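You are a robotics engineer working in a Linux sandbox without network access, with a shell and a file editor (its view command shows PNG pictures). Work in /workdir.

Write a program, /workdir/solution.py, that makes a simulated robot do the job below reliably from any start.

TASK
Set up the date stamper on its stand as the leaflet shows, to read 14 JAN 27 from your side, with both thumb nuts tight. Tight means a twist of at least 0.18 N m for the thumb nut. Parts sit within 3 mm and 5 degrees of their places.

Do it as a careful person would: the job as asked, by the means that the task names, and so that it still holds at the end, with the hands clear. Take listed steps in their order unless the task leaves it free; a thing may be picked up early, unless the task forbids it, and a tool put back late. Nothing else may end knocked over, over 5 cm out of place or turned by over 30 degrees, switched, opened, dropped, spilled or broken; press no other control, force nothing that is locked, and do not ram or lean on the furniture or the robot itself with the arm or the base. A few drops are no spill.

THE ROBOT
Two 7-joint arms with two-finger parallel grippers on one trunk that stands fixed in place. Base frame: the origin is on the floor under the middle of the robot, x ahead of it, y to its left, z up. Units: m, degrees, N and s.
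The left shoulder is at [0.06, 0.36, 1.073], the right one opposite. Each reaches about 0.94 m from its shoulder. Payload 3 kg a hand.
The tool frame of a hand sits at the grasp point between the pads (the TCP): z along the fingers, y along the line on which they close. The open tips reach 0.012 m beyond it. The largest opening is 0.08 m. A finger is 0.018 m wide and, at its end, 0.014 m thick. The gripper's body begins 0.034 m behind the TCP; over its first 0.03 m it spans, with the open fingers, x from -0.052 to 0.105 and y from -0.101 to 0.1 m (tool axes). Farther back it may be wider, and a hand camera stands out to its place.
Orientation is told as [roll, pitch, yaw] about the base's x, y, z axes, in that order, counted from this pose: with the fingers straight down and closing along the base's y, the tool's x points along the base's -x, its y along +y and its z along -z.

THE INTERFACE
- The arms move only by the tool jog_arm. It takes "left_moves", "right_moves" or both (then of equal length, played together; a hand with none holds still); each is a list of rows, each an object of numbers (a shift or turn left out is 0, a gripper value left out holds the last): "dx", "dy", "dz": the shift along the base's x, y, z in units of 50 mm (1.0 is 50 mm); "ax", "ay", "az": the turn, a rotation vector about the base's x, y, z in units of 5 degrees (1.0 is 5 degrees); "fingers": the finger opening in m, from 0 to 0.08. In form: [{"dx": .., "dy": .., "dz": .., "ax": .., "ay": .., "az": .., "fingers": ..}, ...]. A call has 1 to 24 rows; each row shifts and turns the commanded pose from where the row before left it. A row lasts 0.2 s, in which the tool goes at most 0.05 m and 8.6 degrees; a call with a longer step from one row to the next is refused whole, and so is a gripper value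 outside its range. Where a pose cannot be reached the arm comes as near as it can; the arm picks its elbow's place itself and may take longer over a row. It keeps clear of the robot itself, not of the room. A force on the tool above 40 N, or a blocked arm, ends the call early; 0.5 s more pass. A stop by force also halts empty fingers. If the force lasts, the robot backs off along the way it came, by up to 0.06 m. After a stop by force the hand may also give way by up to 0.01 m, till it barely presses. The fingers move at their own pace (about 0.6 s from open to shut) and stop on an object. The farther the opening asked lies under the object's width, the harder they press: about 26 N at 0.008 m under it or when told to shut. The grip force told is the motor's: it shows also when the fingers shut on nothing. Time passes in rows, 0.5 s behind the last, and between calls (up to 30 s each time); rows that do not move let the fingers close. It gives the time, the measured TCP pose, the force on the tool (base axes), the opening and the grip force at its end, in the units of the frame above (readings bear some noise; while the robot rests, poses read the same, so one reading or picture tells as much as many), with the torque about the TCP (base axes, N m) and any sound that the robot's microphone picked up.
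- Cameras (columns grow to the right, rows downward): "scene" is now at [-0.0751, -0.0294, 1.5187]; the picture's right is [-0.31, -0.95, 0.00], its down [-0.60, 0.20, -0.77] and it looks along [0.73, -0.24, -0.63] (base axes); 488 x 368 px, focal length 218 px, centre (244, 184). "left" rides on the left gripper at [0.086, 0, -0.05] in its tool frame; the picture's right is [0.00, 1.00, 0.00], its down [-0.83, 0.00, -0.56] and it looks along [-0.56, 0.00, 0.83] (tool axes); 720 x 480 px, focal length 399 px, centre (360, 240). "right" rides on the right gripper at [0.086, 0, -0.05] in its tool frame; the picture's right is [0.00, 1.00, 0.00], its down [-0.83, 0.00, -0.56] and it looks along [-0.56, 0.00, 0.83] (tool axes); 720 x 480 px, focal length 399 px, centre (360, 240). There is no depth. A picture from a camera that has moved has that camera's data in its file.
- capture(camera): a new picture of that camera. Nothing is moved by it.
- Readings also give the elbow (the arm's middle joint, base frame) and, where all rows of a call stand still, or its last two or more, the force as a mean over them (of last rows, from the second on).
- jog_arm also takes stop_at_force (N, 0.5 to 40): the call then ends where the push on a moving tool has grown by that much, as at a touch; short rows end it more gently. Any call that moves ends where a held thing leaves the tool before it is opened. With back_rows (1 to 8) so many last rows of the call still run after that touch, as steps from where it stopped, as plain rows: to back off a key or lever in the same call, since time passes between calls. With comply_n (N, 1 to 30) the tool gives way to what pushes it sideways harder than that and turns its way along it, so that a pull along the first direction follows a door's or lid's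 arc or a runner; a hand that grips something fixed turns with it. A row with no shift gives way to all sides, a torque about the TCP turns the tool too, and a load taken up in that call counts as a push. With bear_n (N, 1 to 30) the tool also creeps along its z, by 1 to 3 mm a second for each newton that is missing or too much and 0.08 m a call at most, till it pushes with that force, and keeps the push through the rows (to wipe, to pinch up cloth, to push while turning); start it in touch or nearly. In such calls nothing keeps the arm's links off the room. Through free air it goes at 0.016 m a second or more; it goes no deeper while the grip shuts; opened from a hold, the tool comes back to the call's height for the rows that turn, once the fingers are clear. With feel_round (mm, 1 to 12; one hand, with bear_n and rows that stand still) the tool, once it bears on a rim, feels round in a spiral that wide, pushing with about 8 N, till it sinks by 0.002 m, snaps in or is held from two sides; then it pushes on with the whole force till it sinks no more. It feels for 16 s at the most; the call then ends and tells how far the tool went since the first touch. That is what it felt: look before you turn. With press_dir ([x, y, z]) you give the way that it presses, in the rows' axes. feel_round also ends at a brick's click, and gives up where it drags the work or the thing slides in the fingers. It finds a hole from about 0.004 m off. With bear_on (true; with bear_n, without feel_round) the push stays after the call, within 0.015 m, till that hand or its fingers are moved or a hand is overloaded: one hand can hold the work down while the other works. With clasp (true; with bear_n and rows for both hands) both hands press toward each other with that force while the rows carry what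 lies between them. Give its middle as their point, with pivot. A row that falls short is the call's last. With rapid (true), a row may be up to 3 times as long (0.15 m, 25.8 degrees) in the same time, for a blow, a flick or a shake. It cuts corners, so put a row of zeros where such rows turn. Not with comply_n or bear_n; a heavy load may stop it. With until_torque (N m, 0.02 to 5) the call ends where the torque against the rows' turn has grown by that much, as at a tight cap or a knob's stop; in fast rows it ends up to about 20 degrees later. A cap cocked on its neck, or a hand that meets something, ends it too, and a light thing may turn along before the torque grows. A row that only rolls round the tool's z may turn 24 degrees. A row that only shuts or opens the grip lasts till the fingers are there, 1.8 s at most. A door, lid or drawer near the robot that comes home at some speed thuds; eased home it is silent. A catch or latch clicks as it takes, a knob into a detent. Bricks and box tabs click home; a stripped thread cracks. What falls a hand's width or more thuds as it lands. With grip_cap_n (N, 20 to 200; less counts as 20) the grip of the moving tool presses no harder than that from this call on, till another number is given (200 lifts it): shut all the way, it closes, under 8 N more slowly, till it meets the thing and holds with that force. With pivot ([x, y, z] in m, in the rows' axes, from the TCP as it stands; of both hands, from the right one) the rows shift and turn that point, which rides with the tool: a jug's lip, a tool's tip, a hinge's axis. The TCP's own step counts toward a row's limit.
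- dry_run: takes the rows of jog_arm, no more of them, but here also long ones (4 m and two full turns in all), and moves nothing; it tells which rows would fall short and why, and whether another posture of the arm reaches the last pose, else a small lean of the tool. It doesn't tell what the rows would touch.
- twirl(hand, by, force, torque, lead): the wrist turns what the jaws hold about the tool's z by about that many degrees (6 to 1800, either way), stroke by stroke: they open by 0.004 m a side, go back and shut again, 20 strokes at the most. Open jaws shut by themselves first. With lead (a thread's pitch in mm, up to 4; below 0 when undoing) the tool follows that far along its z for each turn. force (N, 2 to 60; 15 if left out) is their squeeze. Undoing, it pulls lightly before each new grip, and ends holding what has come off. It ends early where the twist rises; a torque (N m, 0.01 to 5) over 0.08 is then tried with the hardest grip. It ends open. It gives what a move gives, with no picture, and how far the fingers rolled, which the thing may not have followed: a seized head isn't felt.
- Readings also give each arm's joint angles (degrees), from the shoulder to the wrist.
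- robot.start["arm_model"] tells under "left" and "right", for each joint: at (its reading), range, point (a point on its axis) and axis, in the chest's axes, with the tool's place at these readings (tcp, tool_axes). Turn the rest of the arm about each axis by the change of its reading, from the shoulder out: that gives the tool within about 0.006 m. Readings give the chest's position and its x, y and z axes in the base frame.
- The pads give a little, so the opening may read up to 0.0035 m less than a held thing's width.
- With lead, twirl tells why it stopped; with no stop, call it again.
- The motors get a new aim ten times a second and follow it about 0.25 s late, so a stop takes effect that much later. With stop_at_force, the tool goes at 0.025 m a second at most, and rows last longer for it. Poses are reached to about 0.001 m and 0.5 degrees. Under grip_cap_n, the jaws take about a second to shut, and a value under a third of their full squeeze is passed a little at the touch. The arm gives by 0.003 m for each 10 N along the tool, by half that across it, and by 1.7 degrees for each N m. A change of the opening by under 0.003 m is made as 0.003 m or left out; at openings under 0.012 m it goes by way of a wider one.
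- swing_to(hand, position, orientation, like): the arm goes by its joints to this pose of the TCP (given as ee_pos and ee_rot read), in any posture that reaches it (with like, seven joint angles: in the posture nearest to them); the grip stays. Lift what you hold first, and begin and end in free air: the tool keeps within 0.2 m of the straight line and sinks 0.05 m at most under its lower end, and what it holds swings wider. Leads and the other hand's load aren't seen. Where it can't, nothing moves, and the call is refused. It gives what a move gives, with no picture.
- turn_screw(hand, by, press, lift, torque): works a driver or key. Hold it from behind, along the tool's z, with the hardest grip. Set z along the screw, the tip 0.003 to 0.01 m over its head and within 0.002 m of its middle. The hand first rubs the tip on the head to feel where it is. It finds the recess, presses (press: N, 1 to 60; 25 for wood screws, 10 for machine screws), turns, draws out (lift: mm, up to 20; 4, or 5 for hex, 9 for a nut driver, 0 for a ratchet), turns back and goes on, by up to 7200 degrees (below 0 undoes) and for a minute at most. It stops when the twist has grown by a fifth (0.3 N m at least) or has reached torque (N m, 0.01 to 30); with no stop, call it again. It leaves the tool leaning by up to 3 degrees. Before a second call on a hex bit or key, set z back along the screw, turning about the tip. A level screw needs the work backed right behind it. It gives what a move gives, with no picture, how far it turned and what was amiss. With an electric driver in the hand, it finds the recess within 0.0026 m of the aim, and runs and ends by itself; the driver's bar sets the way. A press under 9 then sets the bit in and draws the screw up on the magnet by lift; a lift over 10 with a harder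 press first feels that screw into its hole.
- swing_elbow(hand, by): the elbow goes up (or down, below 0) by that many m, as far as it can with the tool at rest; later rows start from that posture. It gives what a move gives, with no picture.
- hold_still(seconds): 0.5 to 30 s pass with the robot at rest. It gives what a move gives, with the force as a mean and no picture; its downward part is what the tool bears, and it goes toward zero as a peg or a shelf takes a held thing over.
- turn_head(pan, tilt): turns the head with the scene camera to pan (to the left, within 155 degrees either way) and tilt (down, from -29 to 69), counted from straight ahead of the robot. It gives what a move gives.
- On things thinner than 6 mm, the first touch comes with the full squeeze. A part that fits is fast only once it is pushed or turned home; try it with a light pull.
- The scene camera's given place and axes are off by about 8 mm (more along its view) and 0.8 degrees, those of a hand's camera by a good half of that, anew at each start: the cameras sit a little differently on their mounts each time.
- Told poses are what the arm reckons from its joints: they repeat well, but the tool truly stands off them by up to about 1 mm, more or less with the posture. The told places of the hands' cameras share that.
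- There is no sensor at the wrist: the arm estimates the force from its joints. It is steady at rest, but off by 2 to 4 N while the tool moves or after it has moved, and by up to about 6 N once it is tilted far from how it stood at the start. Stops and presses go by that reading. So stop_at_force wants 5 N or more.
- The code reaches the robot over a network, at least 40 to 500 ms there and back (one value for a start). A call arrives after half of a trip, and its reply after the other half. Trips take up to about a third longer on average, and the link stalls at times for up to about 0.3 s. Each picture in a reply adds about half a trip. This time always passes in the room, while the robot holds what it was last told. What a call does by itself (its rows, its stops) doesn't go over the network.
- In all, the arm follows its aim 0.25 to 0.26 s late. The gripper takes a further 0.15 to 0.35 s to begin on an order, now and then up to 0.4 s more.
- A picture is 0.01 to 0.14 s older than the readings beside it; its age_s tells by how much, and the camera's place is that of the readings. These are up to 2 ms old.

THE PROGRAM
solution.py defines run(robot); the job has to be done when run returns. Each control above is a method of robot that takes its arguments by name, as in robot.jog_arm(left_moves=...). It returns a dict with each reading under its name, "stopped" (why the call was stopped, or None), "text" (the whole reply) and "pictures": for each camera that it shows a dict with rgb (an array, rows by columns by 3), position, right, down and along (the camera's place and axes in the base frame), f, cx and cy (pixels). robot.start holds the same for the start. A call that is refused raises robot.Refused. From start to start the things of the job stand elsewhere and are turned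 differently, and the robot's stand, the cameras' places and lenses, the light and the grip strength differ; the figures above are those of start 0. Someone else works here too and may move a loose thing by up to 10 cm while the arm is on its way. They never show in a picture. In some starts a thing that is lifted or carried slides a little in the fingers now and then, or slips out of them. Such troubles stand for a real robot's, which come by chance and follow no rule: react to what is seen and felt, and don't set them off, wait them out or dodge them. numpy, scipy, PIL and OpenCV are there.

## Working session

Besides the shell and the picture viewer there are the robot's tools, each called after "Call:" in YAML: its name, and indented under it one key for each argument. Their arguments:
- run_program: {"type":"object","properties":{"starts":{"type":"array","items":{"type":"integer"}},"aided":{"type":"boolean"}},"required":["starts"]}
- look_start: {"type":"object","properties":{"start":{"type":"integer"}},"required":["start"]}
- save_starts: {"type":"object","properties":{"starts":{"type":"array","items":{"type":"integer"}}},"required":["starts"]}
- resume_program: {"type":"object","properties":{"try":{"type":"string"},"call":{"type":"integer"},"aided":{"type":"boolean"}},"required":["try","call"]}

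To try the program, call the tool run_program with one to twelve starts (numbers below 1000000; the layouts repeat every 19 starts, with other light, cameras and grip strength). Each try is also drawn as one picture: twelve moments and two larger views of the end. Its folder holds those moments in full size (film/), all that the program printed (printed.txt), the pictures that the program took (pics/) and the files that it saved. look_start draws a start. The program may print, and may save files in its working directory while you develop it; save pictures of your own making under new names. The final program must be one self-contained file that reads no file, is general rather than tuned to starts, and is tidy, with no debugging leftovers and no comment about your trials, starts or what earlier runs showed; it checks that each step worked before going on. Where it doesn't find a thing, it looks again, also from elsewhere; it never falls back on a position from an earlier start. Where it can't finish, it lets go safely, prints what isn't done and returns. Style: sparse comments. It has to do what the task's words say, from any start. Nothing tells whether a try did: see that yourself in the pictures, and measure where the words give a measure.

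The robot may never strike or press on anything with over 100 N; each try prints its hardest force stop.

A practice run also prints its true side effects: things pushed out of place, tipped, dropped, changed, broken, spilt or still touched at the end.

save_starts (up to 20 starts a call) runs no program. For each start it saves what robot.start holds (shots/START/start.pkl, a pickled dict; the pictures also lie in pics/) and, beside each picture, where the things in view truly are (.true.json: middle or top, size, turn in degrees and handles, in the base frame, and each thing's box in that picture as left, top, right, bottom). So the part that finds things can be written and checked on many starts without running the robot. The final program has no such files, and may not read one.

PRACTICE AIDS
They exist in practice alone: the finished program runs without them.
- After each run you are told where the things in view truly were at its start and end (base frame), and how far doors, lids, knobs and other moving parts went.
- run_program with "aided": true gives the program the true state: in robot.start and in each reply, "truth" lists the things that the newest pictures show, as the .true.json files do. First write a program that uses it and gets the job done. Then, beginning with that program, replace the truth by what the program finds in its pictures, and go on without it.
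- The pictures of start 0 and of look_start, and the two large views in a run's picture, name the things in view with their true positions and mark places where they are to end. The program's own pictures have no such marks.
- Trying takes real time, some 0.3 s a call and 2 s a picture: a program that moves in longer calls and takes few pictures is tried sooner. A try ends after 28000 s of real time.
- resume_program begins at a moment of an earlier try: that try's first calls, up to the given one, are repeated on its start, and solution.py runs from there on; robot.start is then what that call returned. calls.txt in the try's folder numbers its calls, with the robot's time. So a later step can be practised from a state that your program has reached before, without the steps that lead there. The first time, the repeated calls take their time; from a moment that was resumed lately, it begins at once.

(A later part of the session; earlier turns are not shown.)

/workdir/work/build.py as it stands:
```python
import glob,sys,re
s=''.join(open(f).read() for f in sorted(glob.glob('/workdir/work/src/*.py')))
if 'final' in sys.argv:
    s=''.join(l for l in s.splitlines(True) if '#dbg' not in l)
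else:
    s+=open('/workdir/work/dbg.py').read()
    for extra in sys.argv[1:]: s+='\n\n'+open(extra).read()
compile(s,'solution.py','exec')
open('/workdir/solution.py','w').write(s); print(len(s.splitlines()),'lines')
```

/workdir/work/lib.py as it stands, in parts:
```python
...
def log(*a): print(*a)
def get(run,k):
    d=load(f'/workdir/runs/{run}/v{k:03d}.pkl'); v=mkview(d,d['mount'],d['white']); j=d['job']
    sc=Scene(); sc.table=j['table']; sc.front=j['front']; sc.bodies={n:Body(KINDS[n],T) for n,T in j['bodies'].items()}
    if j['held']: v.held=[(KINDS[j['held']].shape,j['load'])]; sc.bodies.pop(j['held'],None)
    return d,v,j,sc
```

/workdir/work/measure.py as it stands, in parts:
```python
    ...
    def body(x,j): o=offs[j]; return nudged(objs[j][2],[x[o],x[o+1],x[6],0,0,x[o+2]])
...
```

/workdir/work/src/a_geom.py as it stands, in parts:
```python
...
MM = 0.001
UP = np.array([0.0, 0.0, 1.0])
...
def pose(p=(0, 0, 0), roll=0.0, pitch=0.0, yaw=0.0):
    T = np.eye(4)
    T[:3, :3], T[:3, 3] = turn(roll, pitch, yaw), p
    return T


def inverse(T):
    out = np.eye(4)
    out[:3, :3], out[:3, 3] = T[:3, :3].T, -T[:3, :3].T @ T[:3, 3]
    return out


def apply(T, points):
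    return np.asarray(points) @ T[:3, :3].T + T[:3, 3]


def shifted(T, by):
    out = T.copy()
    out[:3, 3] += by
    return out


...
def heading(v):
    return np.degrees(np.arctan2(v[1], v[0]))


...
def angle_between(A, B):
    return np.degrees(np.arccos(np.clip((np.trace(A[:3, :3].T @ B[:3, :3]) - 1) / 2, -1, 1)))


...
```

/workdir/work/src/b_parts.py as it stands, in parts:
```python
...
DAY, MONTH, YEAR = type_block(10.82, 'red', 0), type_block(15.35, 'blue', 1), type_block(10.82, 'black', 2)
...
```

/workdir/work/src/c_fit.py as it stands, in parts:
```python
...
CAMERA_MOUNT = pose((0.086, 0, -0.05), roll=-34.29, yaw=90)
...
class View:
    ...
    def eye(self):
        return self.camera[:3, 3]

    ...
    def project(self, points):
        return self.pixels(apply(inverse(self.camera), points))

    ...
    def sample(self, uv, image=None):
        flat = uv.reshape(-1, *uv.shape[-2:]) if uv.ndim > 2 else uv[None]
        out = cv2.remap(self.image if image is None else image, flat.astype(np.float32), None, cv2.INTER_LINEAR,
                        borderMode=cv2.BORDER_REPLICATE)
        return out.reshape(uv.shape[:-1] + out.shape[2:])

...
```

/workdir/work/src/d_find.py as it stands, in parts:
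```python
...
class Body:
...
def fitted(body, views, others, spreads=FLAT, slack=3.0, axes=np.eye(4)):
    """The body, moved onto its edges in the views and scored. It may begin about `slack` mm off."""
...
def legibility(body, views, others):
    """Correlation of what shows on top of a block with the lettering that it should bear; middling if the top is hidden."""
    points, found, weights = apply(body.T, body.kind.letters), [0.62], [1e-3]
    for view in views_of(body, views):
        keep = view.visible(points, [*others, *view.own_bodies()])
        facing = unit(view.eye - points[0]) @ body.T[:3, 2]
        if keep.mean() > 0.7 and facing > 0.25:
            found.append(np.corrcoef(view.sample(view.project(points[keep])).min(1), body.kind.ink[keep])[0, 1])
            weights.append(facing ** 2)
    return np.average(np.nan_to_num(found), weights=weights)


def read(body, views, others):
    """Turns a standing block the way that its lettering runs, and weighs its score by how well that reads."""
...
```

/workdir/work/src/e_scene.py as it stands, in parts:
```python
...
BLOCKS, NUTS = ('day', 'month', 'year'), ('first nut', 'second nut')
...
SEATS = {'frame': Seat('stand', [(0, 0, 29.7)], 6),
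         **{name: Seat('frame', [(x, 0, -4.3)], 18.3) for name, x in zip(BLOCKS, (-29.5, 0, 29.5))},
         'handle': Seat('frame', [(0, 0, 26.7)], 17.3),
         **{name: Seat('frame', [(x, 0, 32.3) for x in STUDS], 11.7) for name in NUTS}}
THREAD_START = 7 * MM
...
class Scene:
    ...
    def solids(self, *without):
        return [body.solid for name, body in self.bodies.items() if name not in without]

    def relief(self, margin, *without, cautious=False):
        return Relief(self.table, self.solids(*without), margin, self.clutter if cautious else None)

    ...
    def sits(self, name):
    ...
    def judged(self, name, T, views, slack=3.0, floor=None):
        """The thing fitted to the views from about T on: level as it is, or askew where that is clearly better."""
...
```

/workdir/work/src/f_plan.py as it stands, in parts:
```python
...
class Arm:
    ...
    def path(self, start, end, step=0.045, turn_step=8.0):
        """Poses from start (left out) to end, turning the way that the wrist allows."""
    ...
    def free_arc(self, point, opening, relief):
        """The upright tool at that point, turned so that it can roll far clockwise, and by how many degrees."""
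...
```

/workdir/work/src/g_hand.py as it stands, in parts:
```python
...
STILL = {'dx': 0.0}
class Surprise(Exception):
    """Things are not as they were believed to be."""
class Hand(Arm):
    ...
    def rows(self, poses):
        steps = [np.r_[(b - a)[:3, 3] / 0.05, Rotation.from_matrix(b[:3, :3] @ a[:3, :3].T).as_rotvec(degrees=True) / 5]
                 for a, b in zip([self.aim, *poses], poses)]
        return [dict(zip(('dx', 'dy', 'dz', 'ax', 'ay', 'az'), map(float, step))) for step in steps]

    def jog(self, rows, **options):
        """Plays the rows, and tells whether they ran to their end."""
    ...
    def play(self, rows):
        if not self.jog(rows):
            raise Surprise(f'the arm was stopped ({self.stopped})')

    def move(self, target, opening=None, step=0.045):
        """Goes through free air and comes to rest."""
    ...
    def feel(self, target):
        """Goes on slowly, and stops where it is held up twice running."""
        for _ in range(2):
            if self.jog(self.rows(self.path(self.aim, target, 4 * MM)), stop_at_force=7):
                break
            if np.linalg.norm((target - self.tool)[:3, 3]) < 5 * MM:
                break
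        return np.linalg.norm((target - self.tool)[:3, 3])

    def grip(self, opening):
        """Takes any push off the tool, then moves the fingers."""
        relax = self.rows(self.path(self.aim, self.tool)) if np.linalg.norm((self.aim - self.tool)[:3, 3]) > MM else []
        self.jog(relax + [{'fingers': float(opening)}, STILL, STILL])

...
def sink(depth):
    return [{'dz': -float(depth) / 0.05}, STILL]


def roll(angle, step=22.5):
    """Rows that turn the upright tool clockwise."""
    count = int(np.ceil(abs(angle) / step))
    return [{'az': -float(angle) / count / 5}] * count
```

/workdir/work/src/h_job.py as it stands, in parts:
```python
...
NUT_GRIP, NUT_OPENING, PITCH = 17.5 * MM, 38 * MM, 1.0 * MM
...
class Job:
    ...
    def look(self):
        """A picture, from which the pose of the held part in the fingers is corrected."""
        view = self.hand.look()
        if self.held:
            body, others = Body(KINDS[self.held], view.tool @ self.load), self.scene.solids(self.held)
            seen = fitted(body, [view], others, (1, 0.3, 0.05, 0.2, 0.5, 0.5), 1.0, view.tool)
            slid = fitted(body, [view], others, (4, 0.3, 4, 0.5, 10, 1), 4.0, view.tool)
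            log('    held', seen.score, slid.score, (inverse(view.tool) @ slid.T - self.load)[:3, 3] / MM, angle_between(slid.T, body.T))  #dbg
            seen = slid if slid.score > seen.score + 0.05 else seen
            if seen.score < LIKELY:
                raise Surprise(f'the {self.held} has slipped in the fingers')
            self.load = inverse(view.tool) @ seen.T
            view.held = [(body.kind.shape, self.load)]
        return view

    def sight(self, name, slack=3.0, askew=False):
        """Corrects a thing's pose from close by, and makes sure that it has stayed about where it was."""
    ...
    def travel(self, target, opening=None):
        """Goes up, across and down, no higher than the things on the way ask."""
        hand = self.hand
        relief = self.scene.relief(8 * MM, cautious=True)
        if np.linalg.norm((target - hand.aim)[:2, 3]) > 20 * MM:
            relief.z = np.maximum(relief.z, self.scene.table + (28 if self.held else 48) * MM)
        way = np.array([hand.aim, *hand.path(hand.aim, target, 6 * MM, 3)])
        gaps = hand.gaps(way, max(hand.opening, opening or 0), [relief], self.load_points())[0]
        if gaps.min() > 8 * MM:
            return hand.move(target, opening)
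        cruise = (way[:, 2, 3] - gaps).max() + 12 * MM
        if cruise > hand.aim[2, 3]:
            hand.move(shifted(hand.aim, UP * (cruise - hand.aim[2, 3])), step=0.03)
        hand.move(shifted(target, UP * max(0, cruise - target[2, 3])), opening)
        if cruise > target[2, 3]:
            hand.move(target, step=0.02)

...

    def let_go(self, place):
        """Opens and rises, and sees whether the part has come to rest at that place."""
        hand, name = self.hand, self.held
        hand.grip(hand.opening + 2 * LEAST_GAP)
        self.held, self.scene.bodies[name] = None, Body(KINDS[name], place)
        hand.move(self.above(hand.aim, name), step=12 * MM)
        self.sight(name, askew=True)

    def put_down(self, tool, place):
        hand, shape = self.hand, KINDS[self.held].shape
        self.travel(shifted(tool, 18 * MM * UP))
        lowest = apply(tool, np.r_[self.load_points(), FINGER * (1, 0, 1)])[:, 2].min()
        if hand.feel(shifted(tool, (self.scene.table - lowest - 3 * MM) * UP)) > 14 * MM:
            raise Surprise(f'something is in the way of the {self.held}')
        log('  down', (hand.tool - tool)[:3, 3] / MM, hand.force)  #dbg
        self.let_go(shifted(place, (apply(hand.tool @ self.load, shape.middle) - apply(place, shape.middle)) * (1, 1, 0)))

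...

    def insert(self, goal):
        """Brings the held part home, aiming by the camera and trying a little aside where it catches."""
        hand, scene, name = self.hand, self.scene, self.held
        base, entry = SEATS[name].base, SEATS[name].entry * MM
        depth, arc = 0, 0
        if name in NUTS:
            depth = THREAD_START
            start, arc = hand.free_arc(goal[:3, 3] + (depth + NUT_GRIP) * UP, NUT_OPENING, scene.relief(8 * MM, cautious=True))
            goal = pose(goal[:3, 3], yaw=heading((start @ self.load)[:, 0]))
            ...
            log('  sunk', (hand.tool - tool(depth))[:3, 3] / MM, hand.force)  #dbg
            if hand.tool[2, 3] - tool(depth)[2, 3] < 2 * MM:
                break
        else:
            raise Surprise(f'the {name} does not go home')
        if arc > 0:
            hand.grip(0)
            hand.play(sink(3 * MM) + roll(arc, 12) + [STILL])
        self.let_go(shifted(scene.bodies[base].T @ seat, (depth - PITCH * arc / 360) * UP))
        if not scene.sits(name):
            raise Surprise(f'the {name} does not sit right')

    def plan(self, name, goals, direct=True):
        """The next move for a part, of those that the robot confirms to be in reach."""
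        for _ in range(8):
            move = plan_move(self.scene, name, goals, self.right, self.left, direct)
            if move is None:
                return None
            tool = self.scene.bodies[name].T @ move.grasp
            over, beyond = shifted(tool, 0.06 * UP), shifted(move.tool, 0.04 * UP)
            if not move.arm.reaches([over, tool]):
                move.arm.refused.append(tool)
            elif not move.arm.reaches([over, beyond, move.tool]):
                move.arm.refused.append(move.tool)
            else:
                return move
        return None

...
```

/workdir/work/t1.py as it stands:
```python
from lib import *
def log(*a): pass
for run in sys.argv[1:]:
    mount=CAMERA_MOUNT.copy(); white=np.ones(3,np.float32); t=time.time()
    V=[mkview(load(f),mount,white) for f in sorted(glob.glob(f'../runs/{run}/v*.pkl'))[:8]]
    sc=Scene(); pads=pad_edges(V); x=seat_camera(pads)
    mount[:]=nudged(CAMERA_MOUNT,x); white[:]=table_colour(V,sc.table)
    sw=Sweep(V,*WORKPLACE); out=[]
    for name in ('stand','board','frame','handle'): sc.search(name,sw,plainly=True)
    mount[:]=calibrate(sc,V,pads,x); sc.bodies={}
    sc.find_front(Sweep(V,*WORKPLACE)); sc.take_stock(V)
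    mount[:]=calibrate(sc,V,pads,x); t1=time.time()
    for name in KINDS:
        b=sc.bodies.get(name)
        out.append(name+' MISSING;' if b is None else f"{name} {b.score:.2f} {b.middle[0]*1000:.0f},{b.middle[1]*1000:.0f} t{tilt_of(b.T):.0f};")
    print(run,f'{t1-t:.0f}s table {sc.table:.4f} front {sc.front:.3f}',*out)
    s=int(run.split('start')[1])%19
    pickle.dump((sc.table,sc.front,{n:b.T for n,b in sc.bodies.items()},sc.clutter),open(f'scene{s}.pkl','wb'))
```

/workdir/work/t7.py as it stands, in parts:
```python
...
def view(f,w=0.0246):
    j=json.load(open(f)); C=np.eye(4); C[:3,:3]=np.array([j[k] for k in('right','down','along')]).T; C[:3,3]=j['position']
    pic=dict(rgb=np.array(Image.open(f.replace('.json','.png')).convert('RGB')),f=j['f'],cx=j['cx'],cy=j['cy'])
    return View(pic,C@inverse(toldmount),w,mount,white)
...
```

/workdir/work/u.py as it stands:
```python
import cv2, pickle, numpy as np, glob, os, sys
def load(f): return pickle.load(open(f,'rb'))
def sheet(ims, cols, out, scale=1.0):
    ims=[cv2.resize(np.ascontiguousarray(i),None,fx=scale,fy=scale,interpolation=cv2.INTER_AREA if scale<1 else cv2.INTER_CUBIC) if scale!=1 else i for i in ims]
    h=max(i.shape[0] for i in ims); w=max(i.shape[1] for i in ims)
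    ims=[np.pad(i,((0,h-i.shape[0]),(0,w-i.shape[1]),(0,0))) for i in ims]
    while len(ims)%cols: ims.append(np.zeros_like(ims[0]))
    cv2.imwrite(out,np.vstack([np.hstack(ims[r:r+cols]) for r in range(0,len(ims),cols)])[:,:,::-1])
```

```bash
cd /workdir; cat runs/017_start0/printed.txt | cut -c1-220 | sed -n 91,170p; awk '{print}' runs/017_start0/calls.txt | awk '/capture/{n++; if (n>=55 && n<=68) print "v" n-1, $0}'
```

```text
v57 FIRST NUT 0.00 right lean 0.00 0.00 seat
v58     confirm first nut 0.62 [-0.45  0.07  0.  ] 0.47
v59     confirm first nut 0.60 [0.32 0.26 0.  ] 6.12
v59   grip 25.20 25.70 [0.9 0.5 2.1]
v60   in hand 0.60 [-0.74 -0.08  0.23] 0.98
v61     held 0.65 0.66 [ 0.32 -0.03 -0.5 ] 0.66
v62     held 0.62 0.70 [ 3.12  0.02 -2.08] 2.94
v62     confirm frame 0.72 [-0.13  0.32 -0.  ] 0.07
v63     held 0.68 0.69 [-0.18  0.05  0.09] 0.10
v63     confirm frame 0.69 [ 0.18 -0.26 -0.  ] 0.04
v63   sunk [0.23 0.42 7.06] [ 2.6  1.4 -0.8]
v64     held 0.69 0.69 [-0.02  0.01 -0.01] 0.26
v64     confirm frame 0.74 [ 0.15  0.07 -0.  ] 0.02
v64   sunk [-0.13 -0.9   5.85] [ 1.3 -0.2 -3.4]
v65     held 0.69 0.69 [ 0.56 -0.02 -0.36] 0.38
v65     confirm frame 0.23 [-1.41  0.73 -0.  ] 2.23
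Looking again: the frame is not where it was
v65 SURPRISE the frame is not where it was
v65   short by [0.  0.7 1.9] 0.42 [-20.9, 44.4, 34.7, 89.9, -25.2, 56.0, -119.2] 
v65   short by [ 0.8 -0.7 -1.2] 0.62 [-27.7, 19.2, 7.3, 108.0, -7.3, 64.2, -17.3] 
v73     confirm leaflet 0.59 [-0.1  -0.11  0.02] 0.11
v73     confirm stand 0.56 [-0.09 -0.4   0.02] 0.13
v73     confirm board 0.47 [ 0.21 -0.22 -0.  ] 0.04
v73     confirm second nut 0.63 [0.07 0.03 0.  ] 2.11
v73     confirm spare day 0.53 [ 0.32 -0.23  0.  ] 0.48
v73     confirm spare month 0.18 [ 0.35 -0.19  0.  ] 0.15
v73     confirm spare year 0.00 [ 0.02 -2.94  0.01] 92.16
v73     confirm day 0.00 [3.76 0.32 0.  ] 1.72
v73     confirm month 0.00 [ 5.39 -1.64 -0.  ] 0.42
v73     confirm year 0.02 [6.73 0.65 0.  ] 0.77
v73     confirm handle 0.11 [4.17 1.92 0.  ] 2.46
v73   STOPPED: stopped in row 10 (right hand): the force on the tool passed its limit at 50 N (the readings are from after the stop); the commanded pose is now the measured one [ 677.6 -379.3  867.8] [-1.3  2.2  3.3]
Looking again: the arm was stopped (stopped in row 10 (right hand): the force on the tool passed its limit at 50 N (the readings are from after the stop); the commanded pose is now the measured one)
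v73 SURPRISE the arm was stopped (stopped in row 10 (right hand): the force on the tool passed its limit at 50 N (the readings are from after the stop); the commanded pose is now the measured one)
v73   short by [-0.2  0.3 -2. ] 0.28 [-13.2, 26.9, 12.0, 112.5, -8.7, 41.1, 27.8] 
v78   short by [-1.1 -1.1  0.3] 0.46 [-13.0, 28.7, 18.3, 93.6, -10.1, 58.9, 8.2] 
v81     confirm leaflet 0.63 [0.16 0.14 0.02] 0.04
v81     confirm stand 0.54 [0.13 0.31 0.03] 0.02
v81     confirm second nut 0.64 [-0.13  0.06  0.01] 4.58
v81     confirm spare day 0.72 [-0.07  0.25  0.  ] 0.77
v81     confirm board 0.55 [ 0.14  0.35 -0.  ] 0.03
v81     confirm frame 0.46 [-0.19  5.36 -0.01] 0.07
v81     confirm spare year 0.42 [-0.08  0.43 -0.  ] 0.54
v81   STOPPED: stopped in row 10 (right hand): the force on the tool passed its limit at 54 N (the readings are from after the stop); the commanded pose is now the measured one [ 678.5 -372.1  874.7] [-0.2  1.6  1.7]
Looking again: the arm was stopped (stopped in row 10 (right hand): the force on the tool passed its limit at 54 N (the readings are from after the stop); the commanded pose is now the measured one)
v81 SURPRISE the arm was stopped (stopped in row 10 (right hand): the force on the tool passed its limit at 54 N (the readings are from after the stop); the commanded pose is now the measured one)
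v81   short by [-0.3 -0.9 -2. ] 0.29 [-12.9, 26.7, 12.2, 112.9, -8.9, 40.2, 31.3] 
v89     confirm leaflet 0.65 [-0.31 -0.11  0.01] 0.15
v89     confirm stand 0.58 [-0.13 -0.07  0.02] 0.12
v89     confirm second nut 0.64 [0.18 0.13 0.  ] 5.83
v89     confirm spare day 0.61 [-0.12 -0.19 -0.  ] 0.36
v89     confirm board 0.55 [-0.25 -0.17 -0.  ] 0.01
v89     confirm frame 0.47 [-0.13 -5.73 -0.  ] 0.13
v89     confirm month 0.32 [-0.4  -0.25 -0.  ] 0.51
v89     confirm spare year 0.76 [ 0.16 -0.09  0.  ] 0.32
v89   STOPPED: stopped in row 15 (right hand): the force on the tool passed its limit at 54 N (the readings are from after the stop); the commanded pose is now the measured one [ 631.3 -356.6  853.2] [-1.2  0.6  0.8]
Looking again: the arm was stopped (stopped in row 15 (right hand): the force on the tool passed its limit at 54 N (the readings are from after the stop); the commanded pose is now the measured one)
v89 SURPRISE the arm was stopped (stopped in row 15 (right hand): the force on the tool passed its limit at 54 N (the readings are from after the stop); the commanded pose is now the measured one)
v89   short by [ 0.5 -0.1 -1.6] 0.30 [-19.6, 20.6, 19.8, 124.5, -13.3, 34.2, 2.6] 
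v89   STOPPED: stopped in row 6 (right hand): the force on the tool passed its limit at 60 N (the readings are from after the stop); the commanded pose is now the measured one [ 615.6 -324.4  840.4] [-2.  -1.8 -2.3]
v89   short by [ 2.2  0.1 -1.5] 0.84 [-20.4, 19.0, 23.6, 128.2, -17.7, 31.3, -15.6] 
Not done: the frame is not seated; the day is not seated; the month is not seated; the year is not seated; the handle is not seated; the first nut is not seated; the second nut is not seated; the first nut is not tight; 
v54 176 288.1 s capture
v55 179 295.7 s capture
v56 181 297.7 s capture
v57 186 305.2 s capture
v58 192 316.0 s capture
v59 195 319.6 s capture
v60 198 323.2 s capture
v61 200 325.1 s capture
v62 204 333.7 s capture
v63 206 335.6 s capture
v64 211 341.2 s capture
v65 216 346.8 s capture
v66 221 356.9 s capture
v67 223 359.7 s capture
```

```bash
cd /workdir/work; cat > t9.py <<'E'
from lib import *
run=sys.argv[1]
import glob
for k in range(len(glob.glob(f'/workdir/runs/{run}/v*.pkl'))):
    d=load(f'/workdir/runs/{run}/v{k:03d}.pkl'); p=d['pic']
    C=np.eye(4); C[:3,:3]=np.c_[p['right'],p['down'],p['along']]; C[:3,3]=p['position']
    T=np.eye(4); T[:3,:3]=d['R']; T[:3,3]=d['p']
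    M=inverse(T)@C
    if k==0: print(M, CAMERA_MOUNT, p.keys(), p['position'], p['right'])
    print(k,(T[:3,:3]@(M-CAMERA_MOUNT)[:3,3])/MM, Rotation.from_matrix(M[:3,:3]@CAMERA_MOUNT[:3,:3].T).as_rotvec(degrees=True), p.get('age_s'))
E
python3 t9.py 017_start0 | head -75
```

```text
[[-0.   -0.83 -0.56  0.09]
 [ 1.   -0.   -0.    0.  ]
 [-0.   -0.56  0.83 -0.05]
 [ 0.    0.    0.    1.  ]] [[ 0.   -0.83 -0.56  0.09]
 [ 1.    0.    0.    0.  ]
 [-0.   -0.56  0.83 -0.05]
 [ 0.    0.    0.    1.  ]] dict_keys(['position', 'right', 'down', 'along', 'f', 'cx', 'cy', 'age_s', 'rgb']) [ 0.53 -0.58  1.03] [0. 1. 0.]
0 [ 0.54  1.49 -0.46] [-0.02  0.01  0.04] 0.026
1 [ 0.44  1.49 -0.36] [-0.03  0.    0.07] 0.034
2 [ 0.74  1.09 -0.06] [-0.03 -0.04  0.07] 0.036
3 [ 0.22  0.79 -0.5 ] [0.08 0.05 0.09] 0.033
4 [ 0.7   1.24 -0.4 ] [0.04 0.06 0.04] 0.021
5 [ 0.81  1.09 -0.15] [ 0.05 -0.02  0.12] 0.039
6 [ 0.51  1.14 -0.65] [0.03 0.01 0.01] 0.024
7 [ 0.53  1.01 -0.4 ] [-0.04  0.03  0.03] 0.032
8 [ 0.58  0.93 -0.15] [0.03 0.08 0.09] 0.043
9 [ 0.68  1.13 -0.15] [0.02 0.07 0.09] 0.034
10 [ 0.93  1.11 -0.25] [ 0.02  0.09 -0.  ] 0.044
11 [0.48 1.03 0.25] [0.04 0.08 0.09] 0.024
12 [ 0.72  0.72 -0.2 ] [ 0.08  0.03 -0.  ] 0.025
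13 [ 0.72  0.62 -0.1 ] [0.07 0.02 0.02] 0.026
14 [ 0.81  0.9  -0.35] [-0.   0.1 -0. ] 0.026
15 [ 0.67  1.05 -0.02] [-0.02  0.09  0.07] 0.017
16 [ 0.67  0.95 -0.32] [-0.01  0.1   0.07] 0.041
17 [ 0.73  1.01 -0.22] [-0.01  0.09  0.08] 0.044
18 [ 0.83  0.91 -0.52] [-0.02  0.1   0.1 ] 0.045
19 [ 0.86  0.84 -0.22] [-0.02  0.09  0.07] 0.036
20 [1.21 1.22 0.35] [0.01 0.18 0.03] 0.016
21 [ 1.    1.02 -0.3 ] [0.02 0.1  0.03] 0.036
22 [ 1.1   1.02 -0.2 ] [0.02 0.09 0.03] 0.04
23 [ 1.1   1.02 -0.2 ] [0.   0.08 0.04] 0.033
24 [ 0.65  0.76 -0.1 ] [0.1  0.07 0.07] 0.021
25 [ 0.52  0.85 -0.34] [0.05 0.09 0.06] 0.032
26 [ 0.72  0.65 -0.54] [0.06 0.09 0.05] 0.033
27 [1.11 0.83 0.1 ] [-0.01  0.09  0.07] 0.018
28 [ 1.02  1.15 -1.2 ] [-0.01  0.09  0.05] 0.042
29 [0.61 1.18 0.08] [0.04 0.05 0.07] 0.042
30 [ 0.81  0.6  -0.22] [-0.06  0.04  0.07] 0.02
31 [ 0.51  1.1  -0.12] [-0.07  0.02  0.06] 0.032
32 [ 0.79  0.93 -0.15] [0.09 0.04 0.02] 0.026
33 [ 0.57  1.26 -0.4 ] [0.02 0.06 0.  ] 0.036
34 [ 0.77  1.31 -0.2 ] [0.05 0.06 0.08] 0.045
35 [0.67 1.36 0.  ] [ 0.05  0.08 -0.01] 0.023
36 [ 0.9   1.05 -0.2 ] [-0.09  0.06  0.03] 0.02
37 [0.89 0.87 0.  ] [-0.    0.14  0.09] 0.037
38 [ 0.85  1.22 -0.1 ] [0.   0.15 0.01] 0.021
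39 [ 0.89  1.07 -0.2 ] [-0.01  0.16  0.1 ] 0.045
40 [ 0.95  1.32 -0.5 ] [-0.01  0.14  0.01] 0.045
41 [ 0.85  0.81 -0.35] [0.07 0.03 0.04] 0.026
42 [ 0.9   0.57 -0.15] [0.   0.03 0.02] 0.037
43 [ 1.3   0.87 -0.45] [0.02 0.03 0.02] 0.021
44 [ 0.72  1.1  -0.3 ] [-0.03  0.    0.01] 0.047
45 [ 0.62  1.   -0.4 ] [-0.03  0.01  0.  ] 0.047
46 [ 0.72  1.1  -0.4 ] [-0.03  0.01  0.  ] 0.021
47 [ 0.42  1.3  -0.1 ] [-0.04 -0.    0.03] 0.048
48 [0.59 0.82 0.05] [0.02 0.12 0.08] 0.036
49 [ 0.45  0.97 -0.15] [0.04 0.11 0.07] 0.047
50 [0.75 1.17 0.05] [0.03 0.09 0.06] 0.04
51 [0.73 1.18 0.  ] [0.02 0.07 0.06] 0.031
52 [ 0.93  0.98 -0.2 ] [0.01 0.06 0.03] 0.019
53 [ 0.83  0.98 -0.2 ] [0.02 0.06 0.02] 0.019
54 [ 0.73  1.18 -0.2 ] [0.   0.06 0.04] 0.02
55 [ 1.15  1.35 -0.5 ] [-0.02  0.08  0.05] 0.041
56 [0.89 1.01 0.15] [0.   0.14 0.05] 0.045
57 [ 0.98  1.2  -0.3 ] [0.02 0.08 0.07] 0.036
58 [ 0.43  1.12 -0.1 ] [-0.03  0.02  0.09] 0.02
59 [ 0.43  0.92 -0.1 ] [-0.03  0.03  0.11] 0.024
60 [ 0.65  1.07 -0.25] [0.08 0.06 0.05] 0.027
61 [ 0.65  1.27 -0.25] [0.07 0.05 0.04] 0.024
62 [ 0.88  0.84 -0.2 ] [0.03 0.14 0.07] 0.027
63 [ 0.93  1.18 -0.09] [0.01 0.16 0.06] 0.038
64 [ 0.99  0.6  -0.17] [0.01 0.09 0.08] 0.039
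65 [ 1.06  0.77 -0.18] [0.06 0.13 0.08] 0.046
66 [0.82 1.39 0.01] [0.01 0.06 0.08] 0.029
67 [ 0.82  0.91 -0.39] [-0.01  0.05  0.07] 0.037
```

```bash
cd /workdir/work; cat > t10.py <<'E'
from lib import *
run=sys.argv[1]
def campose(d):
    p=d['pic']; C=np.eye(4); C[:3,:3]=Rotation.from_matrix(np.c_[p['right'],p['down'],p['along']]).as_matrix(); C[:3,3]=p['position']; return C
# consecutive pictures with nearly the same viewpoint
for name,ks in [('stand',[12,13]),('frame',[24,25,26,41,42,43,48,49,50,55,56,62,63,64]),('board',range(8,60))]:
    A=[];B=[]
    for k in ks:
        d,v,j,sc=get(run,k)
        if name not in sc.bodies: continue
        if name=='board': b0=sc.bodies[name]
        b=fitted(sc.bodies[name],[v],sc.solids(name),slack=2)
        v.tool=shifted(campose(d)@inverse(CAMERA_MOUNT),np.array([-0.8,-1.0,0.25])*MM)
        c=fitted(sc.bodies[name],[v],sc.solids(name),slack=2)
        if b.score>0.5:
            A.append(b.T[:2,3]/MM);B.append(c.T[:2,3]/MM); print(name,k,round(b.score,2),A[-1],B[-1])
    print(np.std(A,0),np.std(B,0))
E
python3 t10.py 017_start0
```

```text
stand 12 0.58 [ 743.8  -332.42] [ 743.87 -332.75]
stand 13 0.62 [ 743.56 -332.35] [ 743.64 -332.75]
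[0.12 0.04] [0.11 0.  ]
frame 24 0.75 [ 743.66 -332.2 ] [ 743.75 -332.53]
frame 25 0.74 [ 743.93 -332.29] [ 743.77 -332.66]
frame 26 0.7 [ 743.88 -331.91] [ 743.9  -332.55]
frame 41 0.69 [ 743.87 -332.02] [ 744.09 -332.29]
frame 42 0.71 [ 743.79 -332.13] [ 743.92 -332.58]
frame 43 0.68 [ 743.85 -332.44] [ 744.39 -332.69]
frame 48 0.71 [ 744.12 -332.63] [ 744.1  -332.94]
frame 49 0.75 [ 744.18 -332.72] [ 744.01 -332.91]
frame 50 0.78 [ 743.8  -332.84] [ 743.93 -332.73]
frame 55 0.73 [ 743.76 -332.73] [ 744.42 -332.39]
frame 56 0.74 [ 743.9  -332.55] [ 744.22 -332.46]
frame 62 0.72 [ 743.77 -332.23] [ 744.13 -332.51]
frame 63 0.69 [ 743.95 -332.5 ] [ 743.92 -332.37]
frame 64 0.74 [ 744.1  -332.42] [ 744.07 -332.79]
[0.14 0.27] [0.2  0.19]
board 8 0.54 [700.5  -95.16] [700.63 -95.84]
board 14 0.58 [700.38 -94.93] [700.27 -96.08]
board 24 0.55 [699.67 -94.73] [700.02 -95.35]
board 26 0.55 [700.33 -94.73] [700.59 -96.15]
board 30 0.69 [700.27 -95.08] [700.43 -95.51]
board 31 0.51 [700.08 -95.69] [699.7  -95.52]
board 32 0.64 [700.06 -95.09] [700.49 -95.44]
board 33 0.56 [700.24 -95.56] [699.6  -95.44]
board 34 0.67 [699.97 -95.22] [699.85 -95.33]
[0.24 0.31] [0.37 0.29]
```

```bash
cd /workdir/work; python3 - <<'E'
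import re
def sub(f,a,b):
    s=open(f).read(); assert s.count(a)==1,(f,a,s.count(a)); open(f,'w').write(s.replace(a,b))
sub('src/g_hand.py',"self.jog(self.rows(self.path(self.aim, target, 4 * MM)), stop_at_force=7)","self.jog(self.rows(self.path(self.aim, target, 4 * MM)) + [STILL] * 2, stop_at_force=7)")
sub('src/h_job.py','''            seen = fitted(body, [view], others, (1, 0.3, 0.05, 0.2, 0.5, 0.5), 1.0, view.tool)
            slid = fitted(body, [view], others, (4, 0.3, 4, 0.5, 10, 1), 4.0, view.tool)
            log('    held', seen.score, slid.score, (inverse(view.tool) @ slid.T - self.load)[:3, 3] / MM, angle_between(slid.T, body.T))  #dbg
            seen = slid if slid.score > seen.score + 0.05 else seen
''','''            seen = fitted(body, [view], others, (0.02, 0.3, 0.5, 0.2, 0.3, 0.3), 1.0, view.tool)
            slid = fitted(body, [view], others, (0.02, 0.3, 4, 0.2, 3, 0.3), 4.0, view.tool)
            log('    held', seen.score, (inverse(view.tool) @ seen.T - self.load)[:3, 3] / MM, angle_between(seen.T, body.T), slid.score, (inverse(view.tool) @ slid.T - self.load)[:3, 3] / MM, angle_between(slid.T, body.T))  #dbg
            seen = slid if slid.score > seen.score + 0.1 else seen
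''')
sub('src/d_find.py','''            found.append(np.corrcoef(view.sample(view.project(points[keep])).min(1), body.kind.ink[keep])[0, 1])
''','''            seen = view.sample(view.project(points[keep] + shifts[:, None])).min(2)
            found.append(np.corrcoef(seen, body.kind.ink[keep])[-1, :-1].max())
''')
sub('src/d_find.py','''    points, found, weights = apply(body.T, body.kind.letters), [0.62], [1e-3]
''','''    points, found, weights = apply(body.T, body.kind.letters), [0.62], [1e-3]
    shifts = np.array(list(itertools.product(np.linspace(-1, 1, 5), repeat=2))) * MM @ body.T[:3, :2].T
''')
s=open('src/h_job.py').read()
a=s.index("    def insert(self, goal):"); b=s.index("    def plan(self, name, goals")
s=s[:a]+'''    def approach(self, seat, height, aside=(0, 0)):
        """Takes the held part to that height over its seat, aiming by the camera; tells where the tool is once it is home."""
        base = SEATS[self.held].base

        def home():
            return shifted(self.scene.bodies[base].T @ seat, (*np.multiply(aside, MM), 0)) @ inverse(self.load)

        self.travel(shifted(home(), height * UP))
        self.sight(base, slack=3 if height > (SEATS[self.held].entry + 5) * MM else 1.5)
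        return home()

    def insert(self, goal):
        """Brings the held part home, trying a little aside where it catches."""
        hand, scene, name = self.hand, self.scene, self.held
        base, entry = SEATS[name].base, SEATS[name].entry * MM
        depth, arc = 0, 0
        if name in NUTS:
            depth = THREAD_START
            start, arc = hand.free_arc(goal[:3, 3] + (depth + NUT_GRIP) * UP, NUT_OPENING, scene.relief(8 * MM, cautious=True))
            goal = pose(goal[:3, 3], yaw=heading((start @ self.load)[:, 0]))
        seat = inverse(scene.bodies[base].T) @ goal

        def tool(height, aside=(0, 0)):
            return shifted(scene.bodies[base].T @ seat, (*np.multiply(aside, MM), height)) @ inverse(self.load)

        self.travel(tool(entry + 15 * MM))
        self.sight(base)
        for aside in (0, 0), (0, 0), (0.7, 0), (-0.7, 0), (0, 0.7), (0, -0.7):
            hand.move(tool(entry + 3 * MM, aside), step=8 * MM)
            self.sight(base, slack=1.5)
            hand.move(tool(entry + 1.5 * MM, aside), step=8 * MM)
            hand.feel(tool(depth - 3.5 * MM, aside))
            log('  sunk', (hand.tool - tool(depth))[:3, 3] / MM, hand.force)  #dbg
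            home = hand.tool[2, 3] - tool(depth)[2, 3] < 2 * MM
            if name in NUTS:
                self.start_thread(home, arc)
            if home or name in NUTS:
                break
        else:
            raise Surprise(f'the {name} does not go home')
        self.let_go(shifted(scene.bodies[base].T @ seat, (depth - PITCH * arc / 360) * UP))
        if not scene.sits(name):
            raise Surprise(f'the {name} does not sit right')

    def start_thread(self, centred, arc):
        """A nut that has touched its stud is never lifted again: the stamper might come with it."""
        hand = self.hand
        self.threading = True
        if not centred:
            hand.jog([STILL] * 3, bear_n=10, feel_round=4)
            log('  felt round', hand.reply['text'][:600], (hand.tool - hand.aim)[:3, 3] / MM)  #dbg
            hand.aim = hand.tool
        hand.grip(0)
        hand.play(sink(3 * MM) + roll(arc, 12) + [STILL])

'''+s[b:]
a=s.index("    def approach(self"); b=s.index("    def insert(self, goal):")
s=s[:a]+s[b:]
s=s.replace('''        hand = self.hand
        self.threading = True
        if not centred:''','''        hand, self.held = self.hand, None
        if not centred:''')
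s=s.replace('''    def let_go(self, place):
        """Opens and rises, and sees whether the part has come to rest at that place."""
        hand, name = self.hand, self.held
''','''    def let_go(self, name, place):
        """Opens and rises, and sees whether the part has come to rest at that place."""
        hand = self.hand
''')
s=s.replace("self.let_go(shifted(place, (apply","self.let_go(self.held, shifted(place, (apply")
s=s.replace("self.let_go(shifted(scene.bodies[base].T @ seat","self.let_go(name, shifted(scene.bodies[base].T @ seat")
open('src/h_job.py','w').write(s)
E
python3 build.py; cat > t11.py <<'E'
from lib import *
d,v,j,sc=get('017_start0',28)
b=sc.judged('month',sc.bodies['month'].T,[v]); print(b.score, [legibility(Body(MONTH,b.T@pose(yaw=a)),[v],sc.solids('month')) for a in (0,90,180,270)])
for k,n in (27,'month'),(38,'month'),(15,'day'),(16,'day'),(44,'year'),(45,'year'),(26,'day'),(43,'month'),(50,'year'):
    d,v,j,sc=get('017_start0',k)
    b=sc.judged(n,sc.bodies[n].T,[v]); print(n,b.score, np.array([legibility(Body(b.kind,b.T@pose(yaw=a)),[v],sc.solids(n)) for a in (0,90,180,270)]))
E
python3 t11.py; python3 t1.py ../runs/011_start0 2>&1 | tail -20
```

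```text
1567 lines
0.7318578671304836 [np.float64(0.8814638185619265), np.float64(0.03026696167253009), np.float64(0.3247538744408023), np.float64(0.015499890169451268)]
month 0.794205028712959 [0.92 0.13 0.41 0.1 ]
month 0.840428693513044 [ 0.91  0.04  0.42 -0.01]
day 0.8036927534508809 [0.96 0.53 0.75 0.51]
day 0.7574928472123009 [0.93 0.52 0.73 0.52]
year 0.9101831970269602 [0.94 0.22 0.49 0.2 ]
year 0.8842001719353679 [0.93 0.23 0.48 0.16]
day 0.9576818908098415 [0.93 0.52 0.75 0.5 ]
month 0.8043444781716277 [ 0.89 -0.18  0.42 -0.14]
year 0.9300389624522444 [0.95 0.2  0.48 0.2 ]
../runs/011_start0 27s table 0.7291 front 0.548 leaflet 0.73 905,-281 t61; stand 0.61 744,-332 t0; board 0.60 700,-96 t0; frame 0.67 605,-298 t0; handle 0.61 751,-578 t0; day 0.83 790,-164 t0; month 0.64 589,-168 t0; first nut 0.68 618,-560 t0; second nut 0.66 626,-443 t0; spare day 0.71 673,-151 t0; spare month 0.80 728,-96 t0; year 0.72 633,36 t0; spare year 0.74 673,-41 t0;
```

Call:
run_program:
  starts: [0]

```text
start 0: the program ran to its end; ended at 745 s after 389 calls; force stops 0; side effects: none; picture: runs/018_start0/film.png
truly, at the start (base frame, m): stamp stand middle [0.744, -0.331, 0.747], turned -93.0 degrees; type frame middle [0.605, -0.297, 0.752], turned -98.0 degrees; month block middle [0.589, -0.167, 0.745], turned 14.0 degrees; day block middle [0.79, -0.163, 0.745], turned 52.0 degrees; year block middle [0.633, 0.037, 0.745], turned 150.0 degrees; stamp handle middle [0.751, -0.576, 0.757], turned -56.0 degrees; thumb nut middle [0.619, -0.559, 0.736], turned 52.0 degrees; thumb nut middle [0.626, -0.442, 0.736], turned -9.0 degrees; year block middle [0.672, -0.04, 0.753], turned -90.0 degrees; month block middle [0.727, -0.095, 0.753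], turned -90.0 degrees; day block middle [0.672, -0.15, 0.753], turned -90.0 degrees; type board middle [0.7, -0.095, 0.734], turned -90.0 degrees; timer knob middle [0.74, 0.12, 0.738], turned -55.0 degrees; pressing arm middle [0.625, 0.196, 0.751], turned -90.0 degrees; hinge pin middle [0.749, 0.21, 0.755], turned -90.0 degrees; pin rest middle [0.749, 0.21, 0.743], turned -90.0 degrees
truly, at the end (base frame, m): stamp stand middle [0.744, -0.331, 0.747], turned -93.0 degrees; type frame middle [0.744, -0.331, 0.782], turned -93.0 degrees; month block middle [0.744, -0.331, 0.771], turned -93.0 degrees; day block middle [0.745, -0.301, 0.771], turned -94.0 degrees; year block middle [0.742, -0.361, 0.771], turned -93.0 degrees; stamp handle middle [0.743, -0.33, 0.814], turned 86.0 degrees; thumb nut middle [0.747, -0.271, 0.799], turned 160.0 degrees; thumb nut middle [0.74, -0.391, 0.799], turned 91.0 degrees; heating strip middle [0.62, 0.455, 0.748], turned -90.0 degrees; strip rest middle [0.62, 0.455, 0.738], turned -90.0 degrees; insulating bar middle [0.615, 0.665, 0.736], turned -90.0 degrees; pressing arm middle [0.625, 0.196, 0.751], turned -90.0 degrees; sealing machine body middle [0.76, 0.41, 0.781], turned -90.0 degrees
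me 0.69 [0.04 0.23 0.  ] 0.04
v72     confirm frame 0.66 [-0.05 -0.39 -0.01] 0.09
v72   gauge 0.69 [ 740.92 -391.47  798.36] over plate 6.12 over seat 6.99 plate 0.68 0.28 arc 100
v74     confirm frame 0.61 [-0.09  0.73  0.01] 0.11
v74   gauge 0.63 [ 741.05 -391.02  793.7 ] over plate 0.75 over seat 2.34 plate 0.53 1.21 arc 100
v76     confirm frame 0.67 [ 0.11 -0.45 -0.01] 0.18
v76   gauge 0.67 [ 740.84 -391.69  793.92] over plate 1.38 over seat 2.59 plate 0.52 0.26 arc 105
v76   stroke 0 [-0.13 -0.15 -0.02  0.1  -0.12  0.3  -0.12  0.2 ] sunk 0.30 [-3.9 -2.7  7.5]
v76   stroke 1 [-0.02 -0.02 -0.13 -0.1   0.02  0.2  -0.11 -0.1 ] sunk 0.60 [-5.   0.8 10.7]
v76   stroke 2 [-0.06  0.01 -0.11  0.4   0.08  0.1  -0.16  0.4 ] sunk 0.20 [-4.   0.3  7.3]
v76   stroke 3 [-0.1   0.01 -0.14 -0.1  -0.05  0.1  -0.12  0.  ] sunk 0.30 [-3.1  0.1  8.5]
v76   stroke 4 [-0.1  -0.1  -0.07  0.1   0.04  0.2  -0.15  0.4 ] sunk 0.40 [-3.6  0.8 11.2]
v76   stroke 5 [-0.15 -0.11 -0.12  0.2   0.05  0.   -0.04  0.3 ] sunk 0.30 [-4.9  0.2  7.7]
v76   stroke 6 [-0.1  -0.11 -0.06  0.2  -0.06  0.2  -0.14  0.2 ] sunk 0.60 [-3.3  0.2 10.6]
v76   stroke 7 [-0.08 -0.04 -0.23 -0.   -0.09 -0.1  -0.08 -0.1 ] sunk 0.40 [-5.3  1.2  8.8]
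v76   stroke 8 [-0.09 -0.06 -0.12  0.2  -0.13  0.    0.01  0.1 ] sunk 0.40 [-3.7  0.1  9.7]
v76   stroke 9 [-0.26 -0.19 -0.01  0.3   0.03  0.2   0.04  0.5 ] sunk 0.50 [-5.4  0.  10.4]
v76   stroke 10 [-0.01  0.06  0.07  0.4   0.19  0.2   0.1   0.3 ] sunk 3.30 [-1.6  0.   3.8]
v77     confirm frame 0.73 [ 0.01 -0.23 -0.  ] 0.02
v79     confirm frame 0.74 [-0.12  0.23 -0.01] 0.08
v79   gauge 0.68 [ 746.9  -271.56  792.52] over plate 0.65 over seat 1.03 plate 0.68 0.01 arc 105
v80     confirm frame 0.72 [ 0.11 -0.02 -0.  ] 0.02
v80   stroke 0 [-0.11 -0.07  0.11  0.1   0.12  0.3  -0.01  0.3 ] sunk 3.90 [-1.3 -0.6  2. ]
v81     confirm frame 0.66 [-0.26 -0.64 -0.  ] 0.05
v83     confirm frame 0.72 [-0.11  0.04  0.01] 0.10
v83   gauge 0.65 [ 740.55 -392.12  792.48] over plate 1.45 over seat 1.16 plate 0.31 1.73 arc 100
v84     confirm frame 0.68 [ 0.17  0.01 -0.  ] 0.13
v84   stroke 0 [-0.02  0.07 -0.05 -0.1   0.26  0.4   0.    0.4 ] sunk 3.60 [0.1 1.  1.8]
v86     confirm stand 0.46 [-0.3   0.56  0.  ] 0.06
v86     confirm frame 0.74 [-0.13 -0.57 -0.  ] 0.32
v86     confirm handle 0.68 [-0.1   1.25  0.  ] 0.82
v86     confirm first nut 0.68 [-0.08  0.01  0.  ] 0.04
v86     confirm second nut 0.66 [-0.22  0.28  0.  ] 0.25
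The stamper is set up, and both nuts are tight.
```

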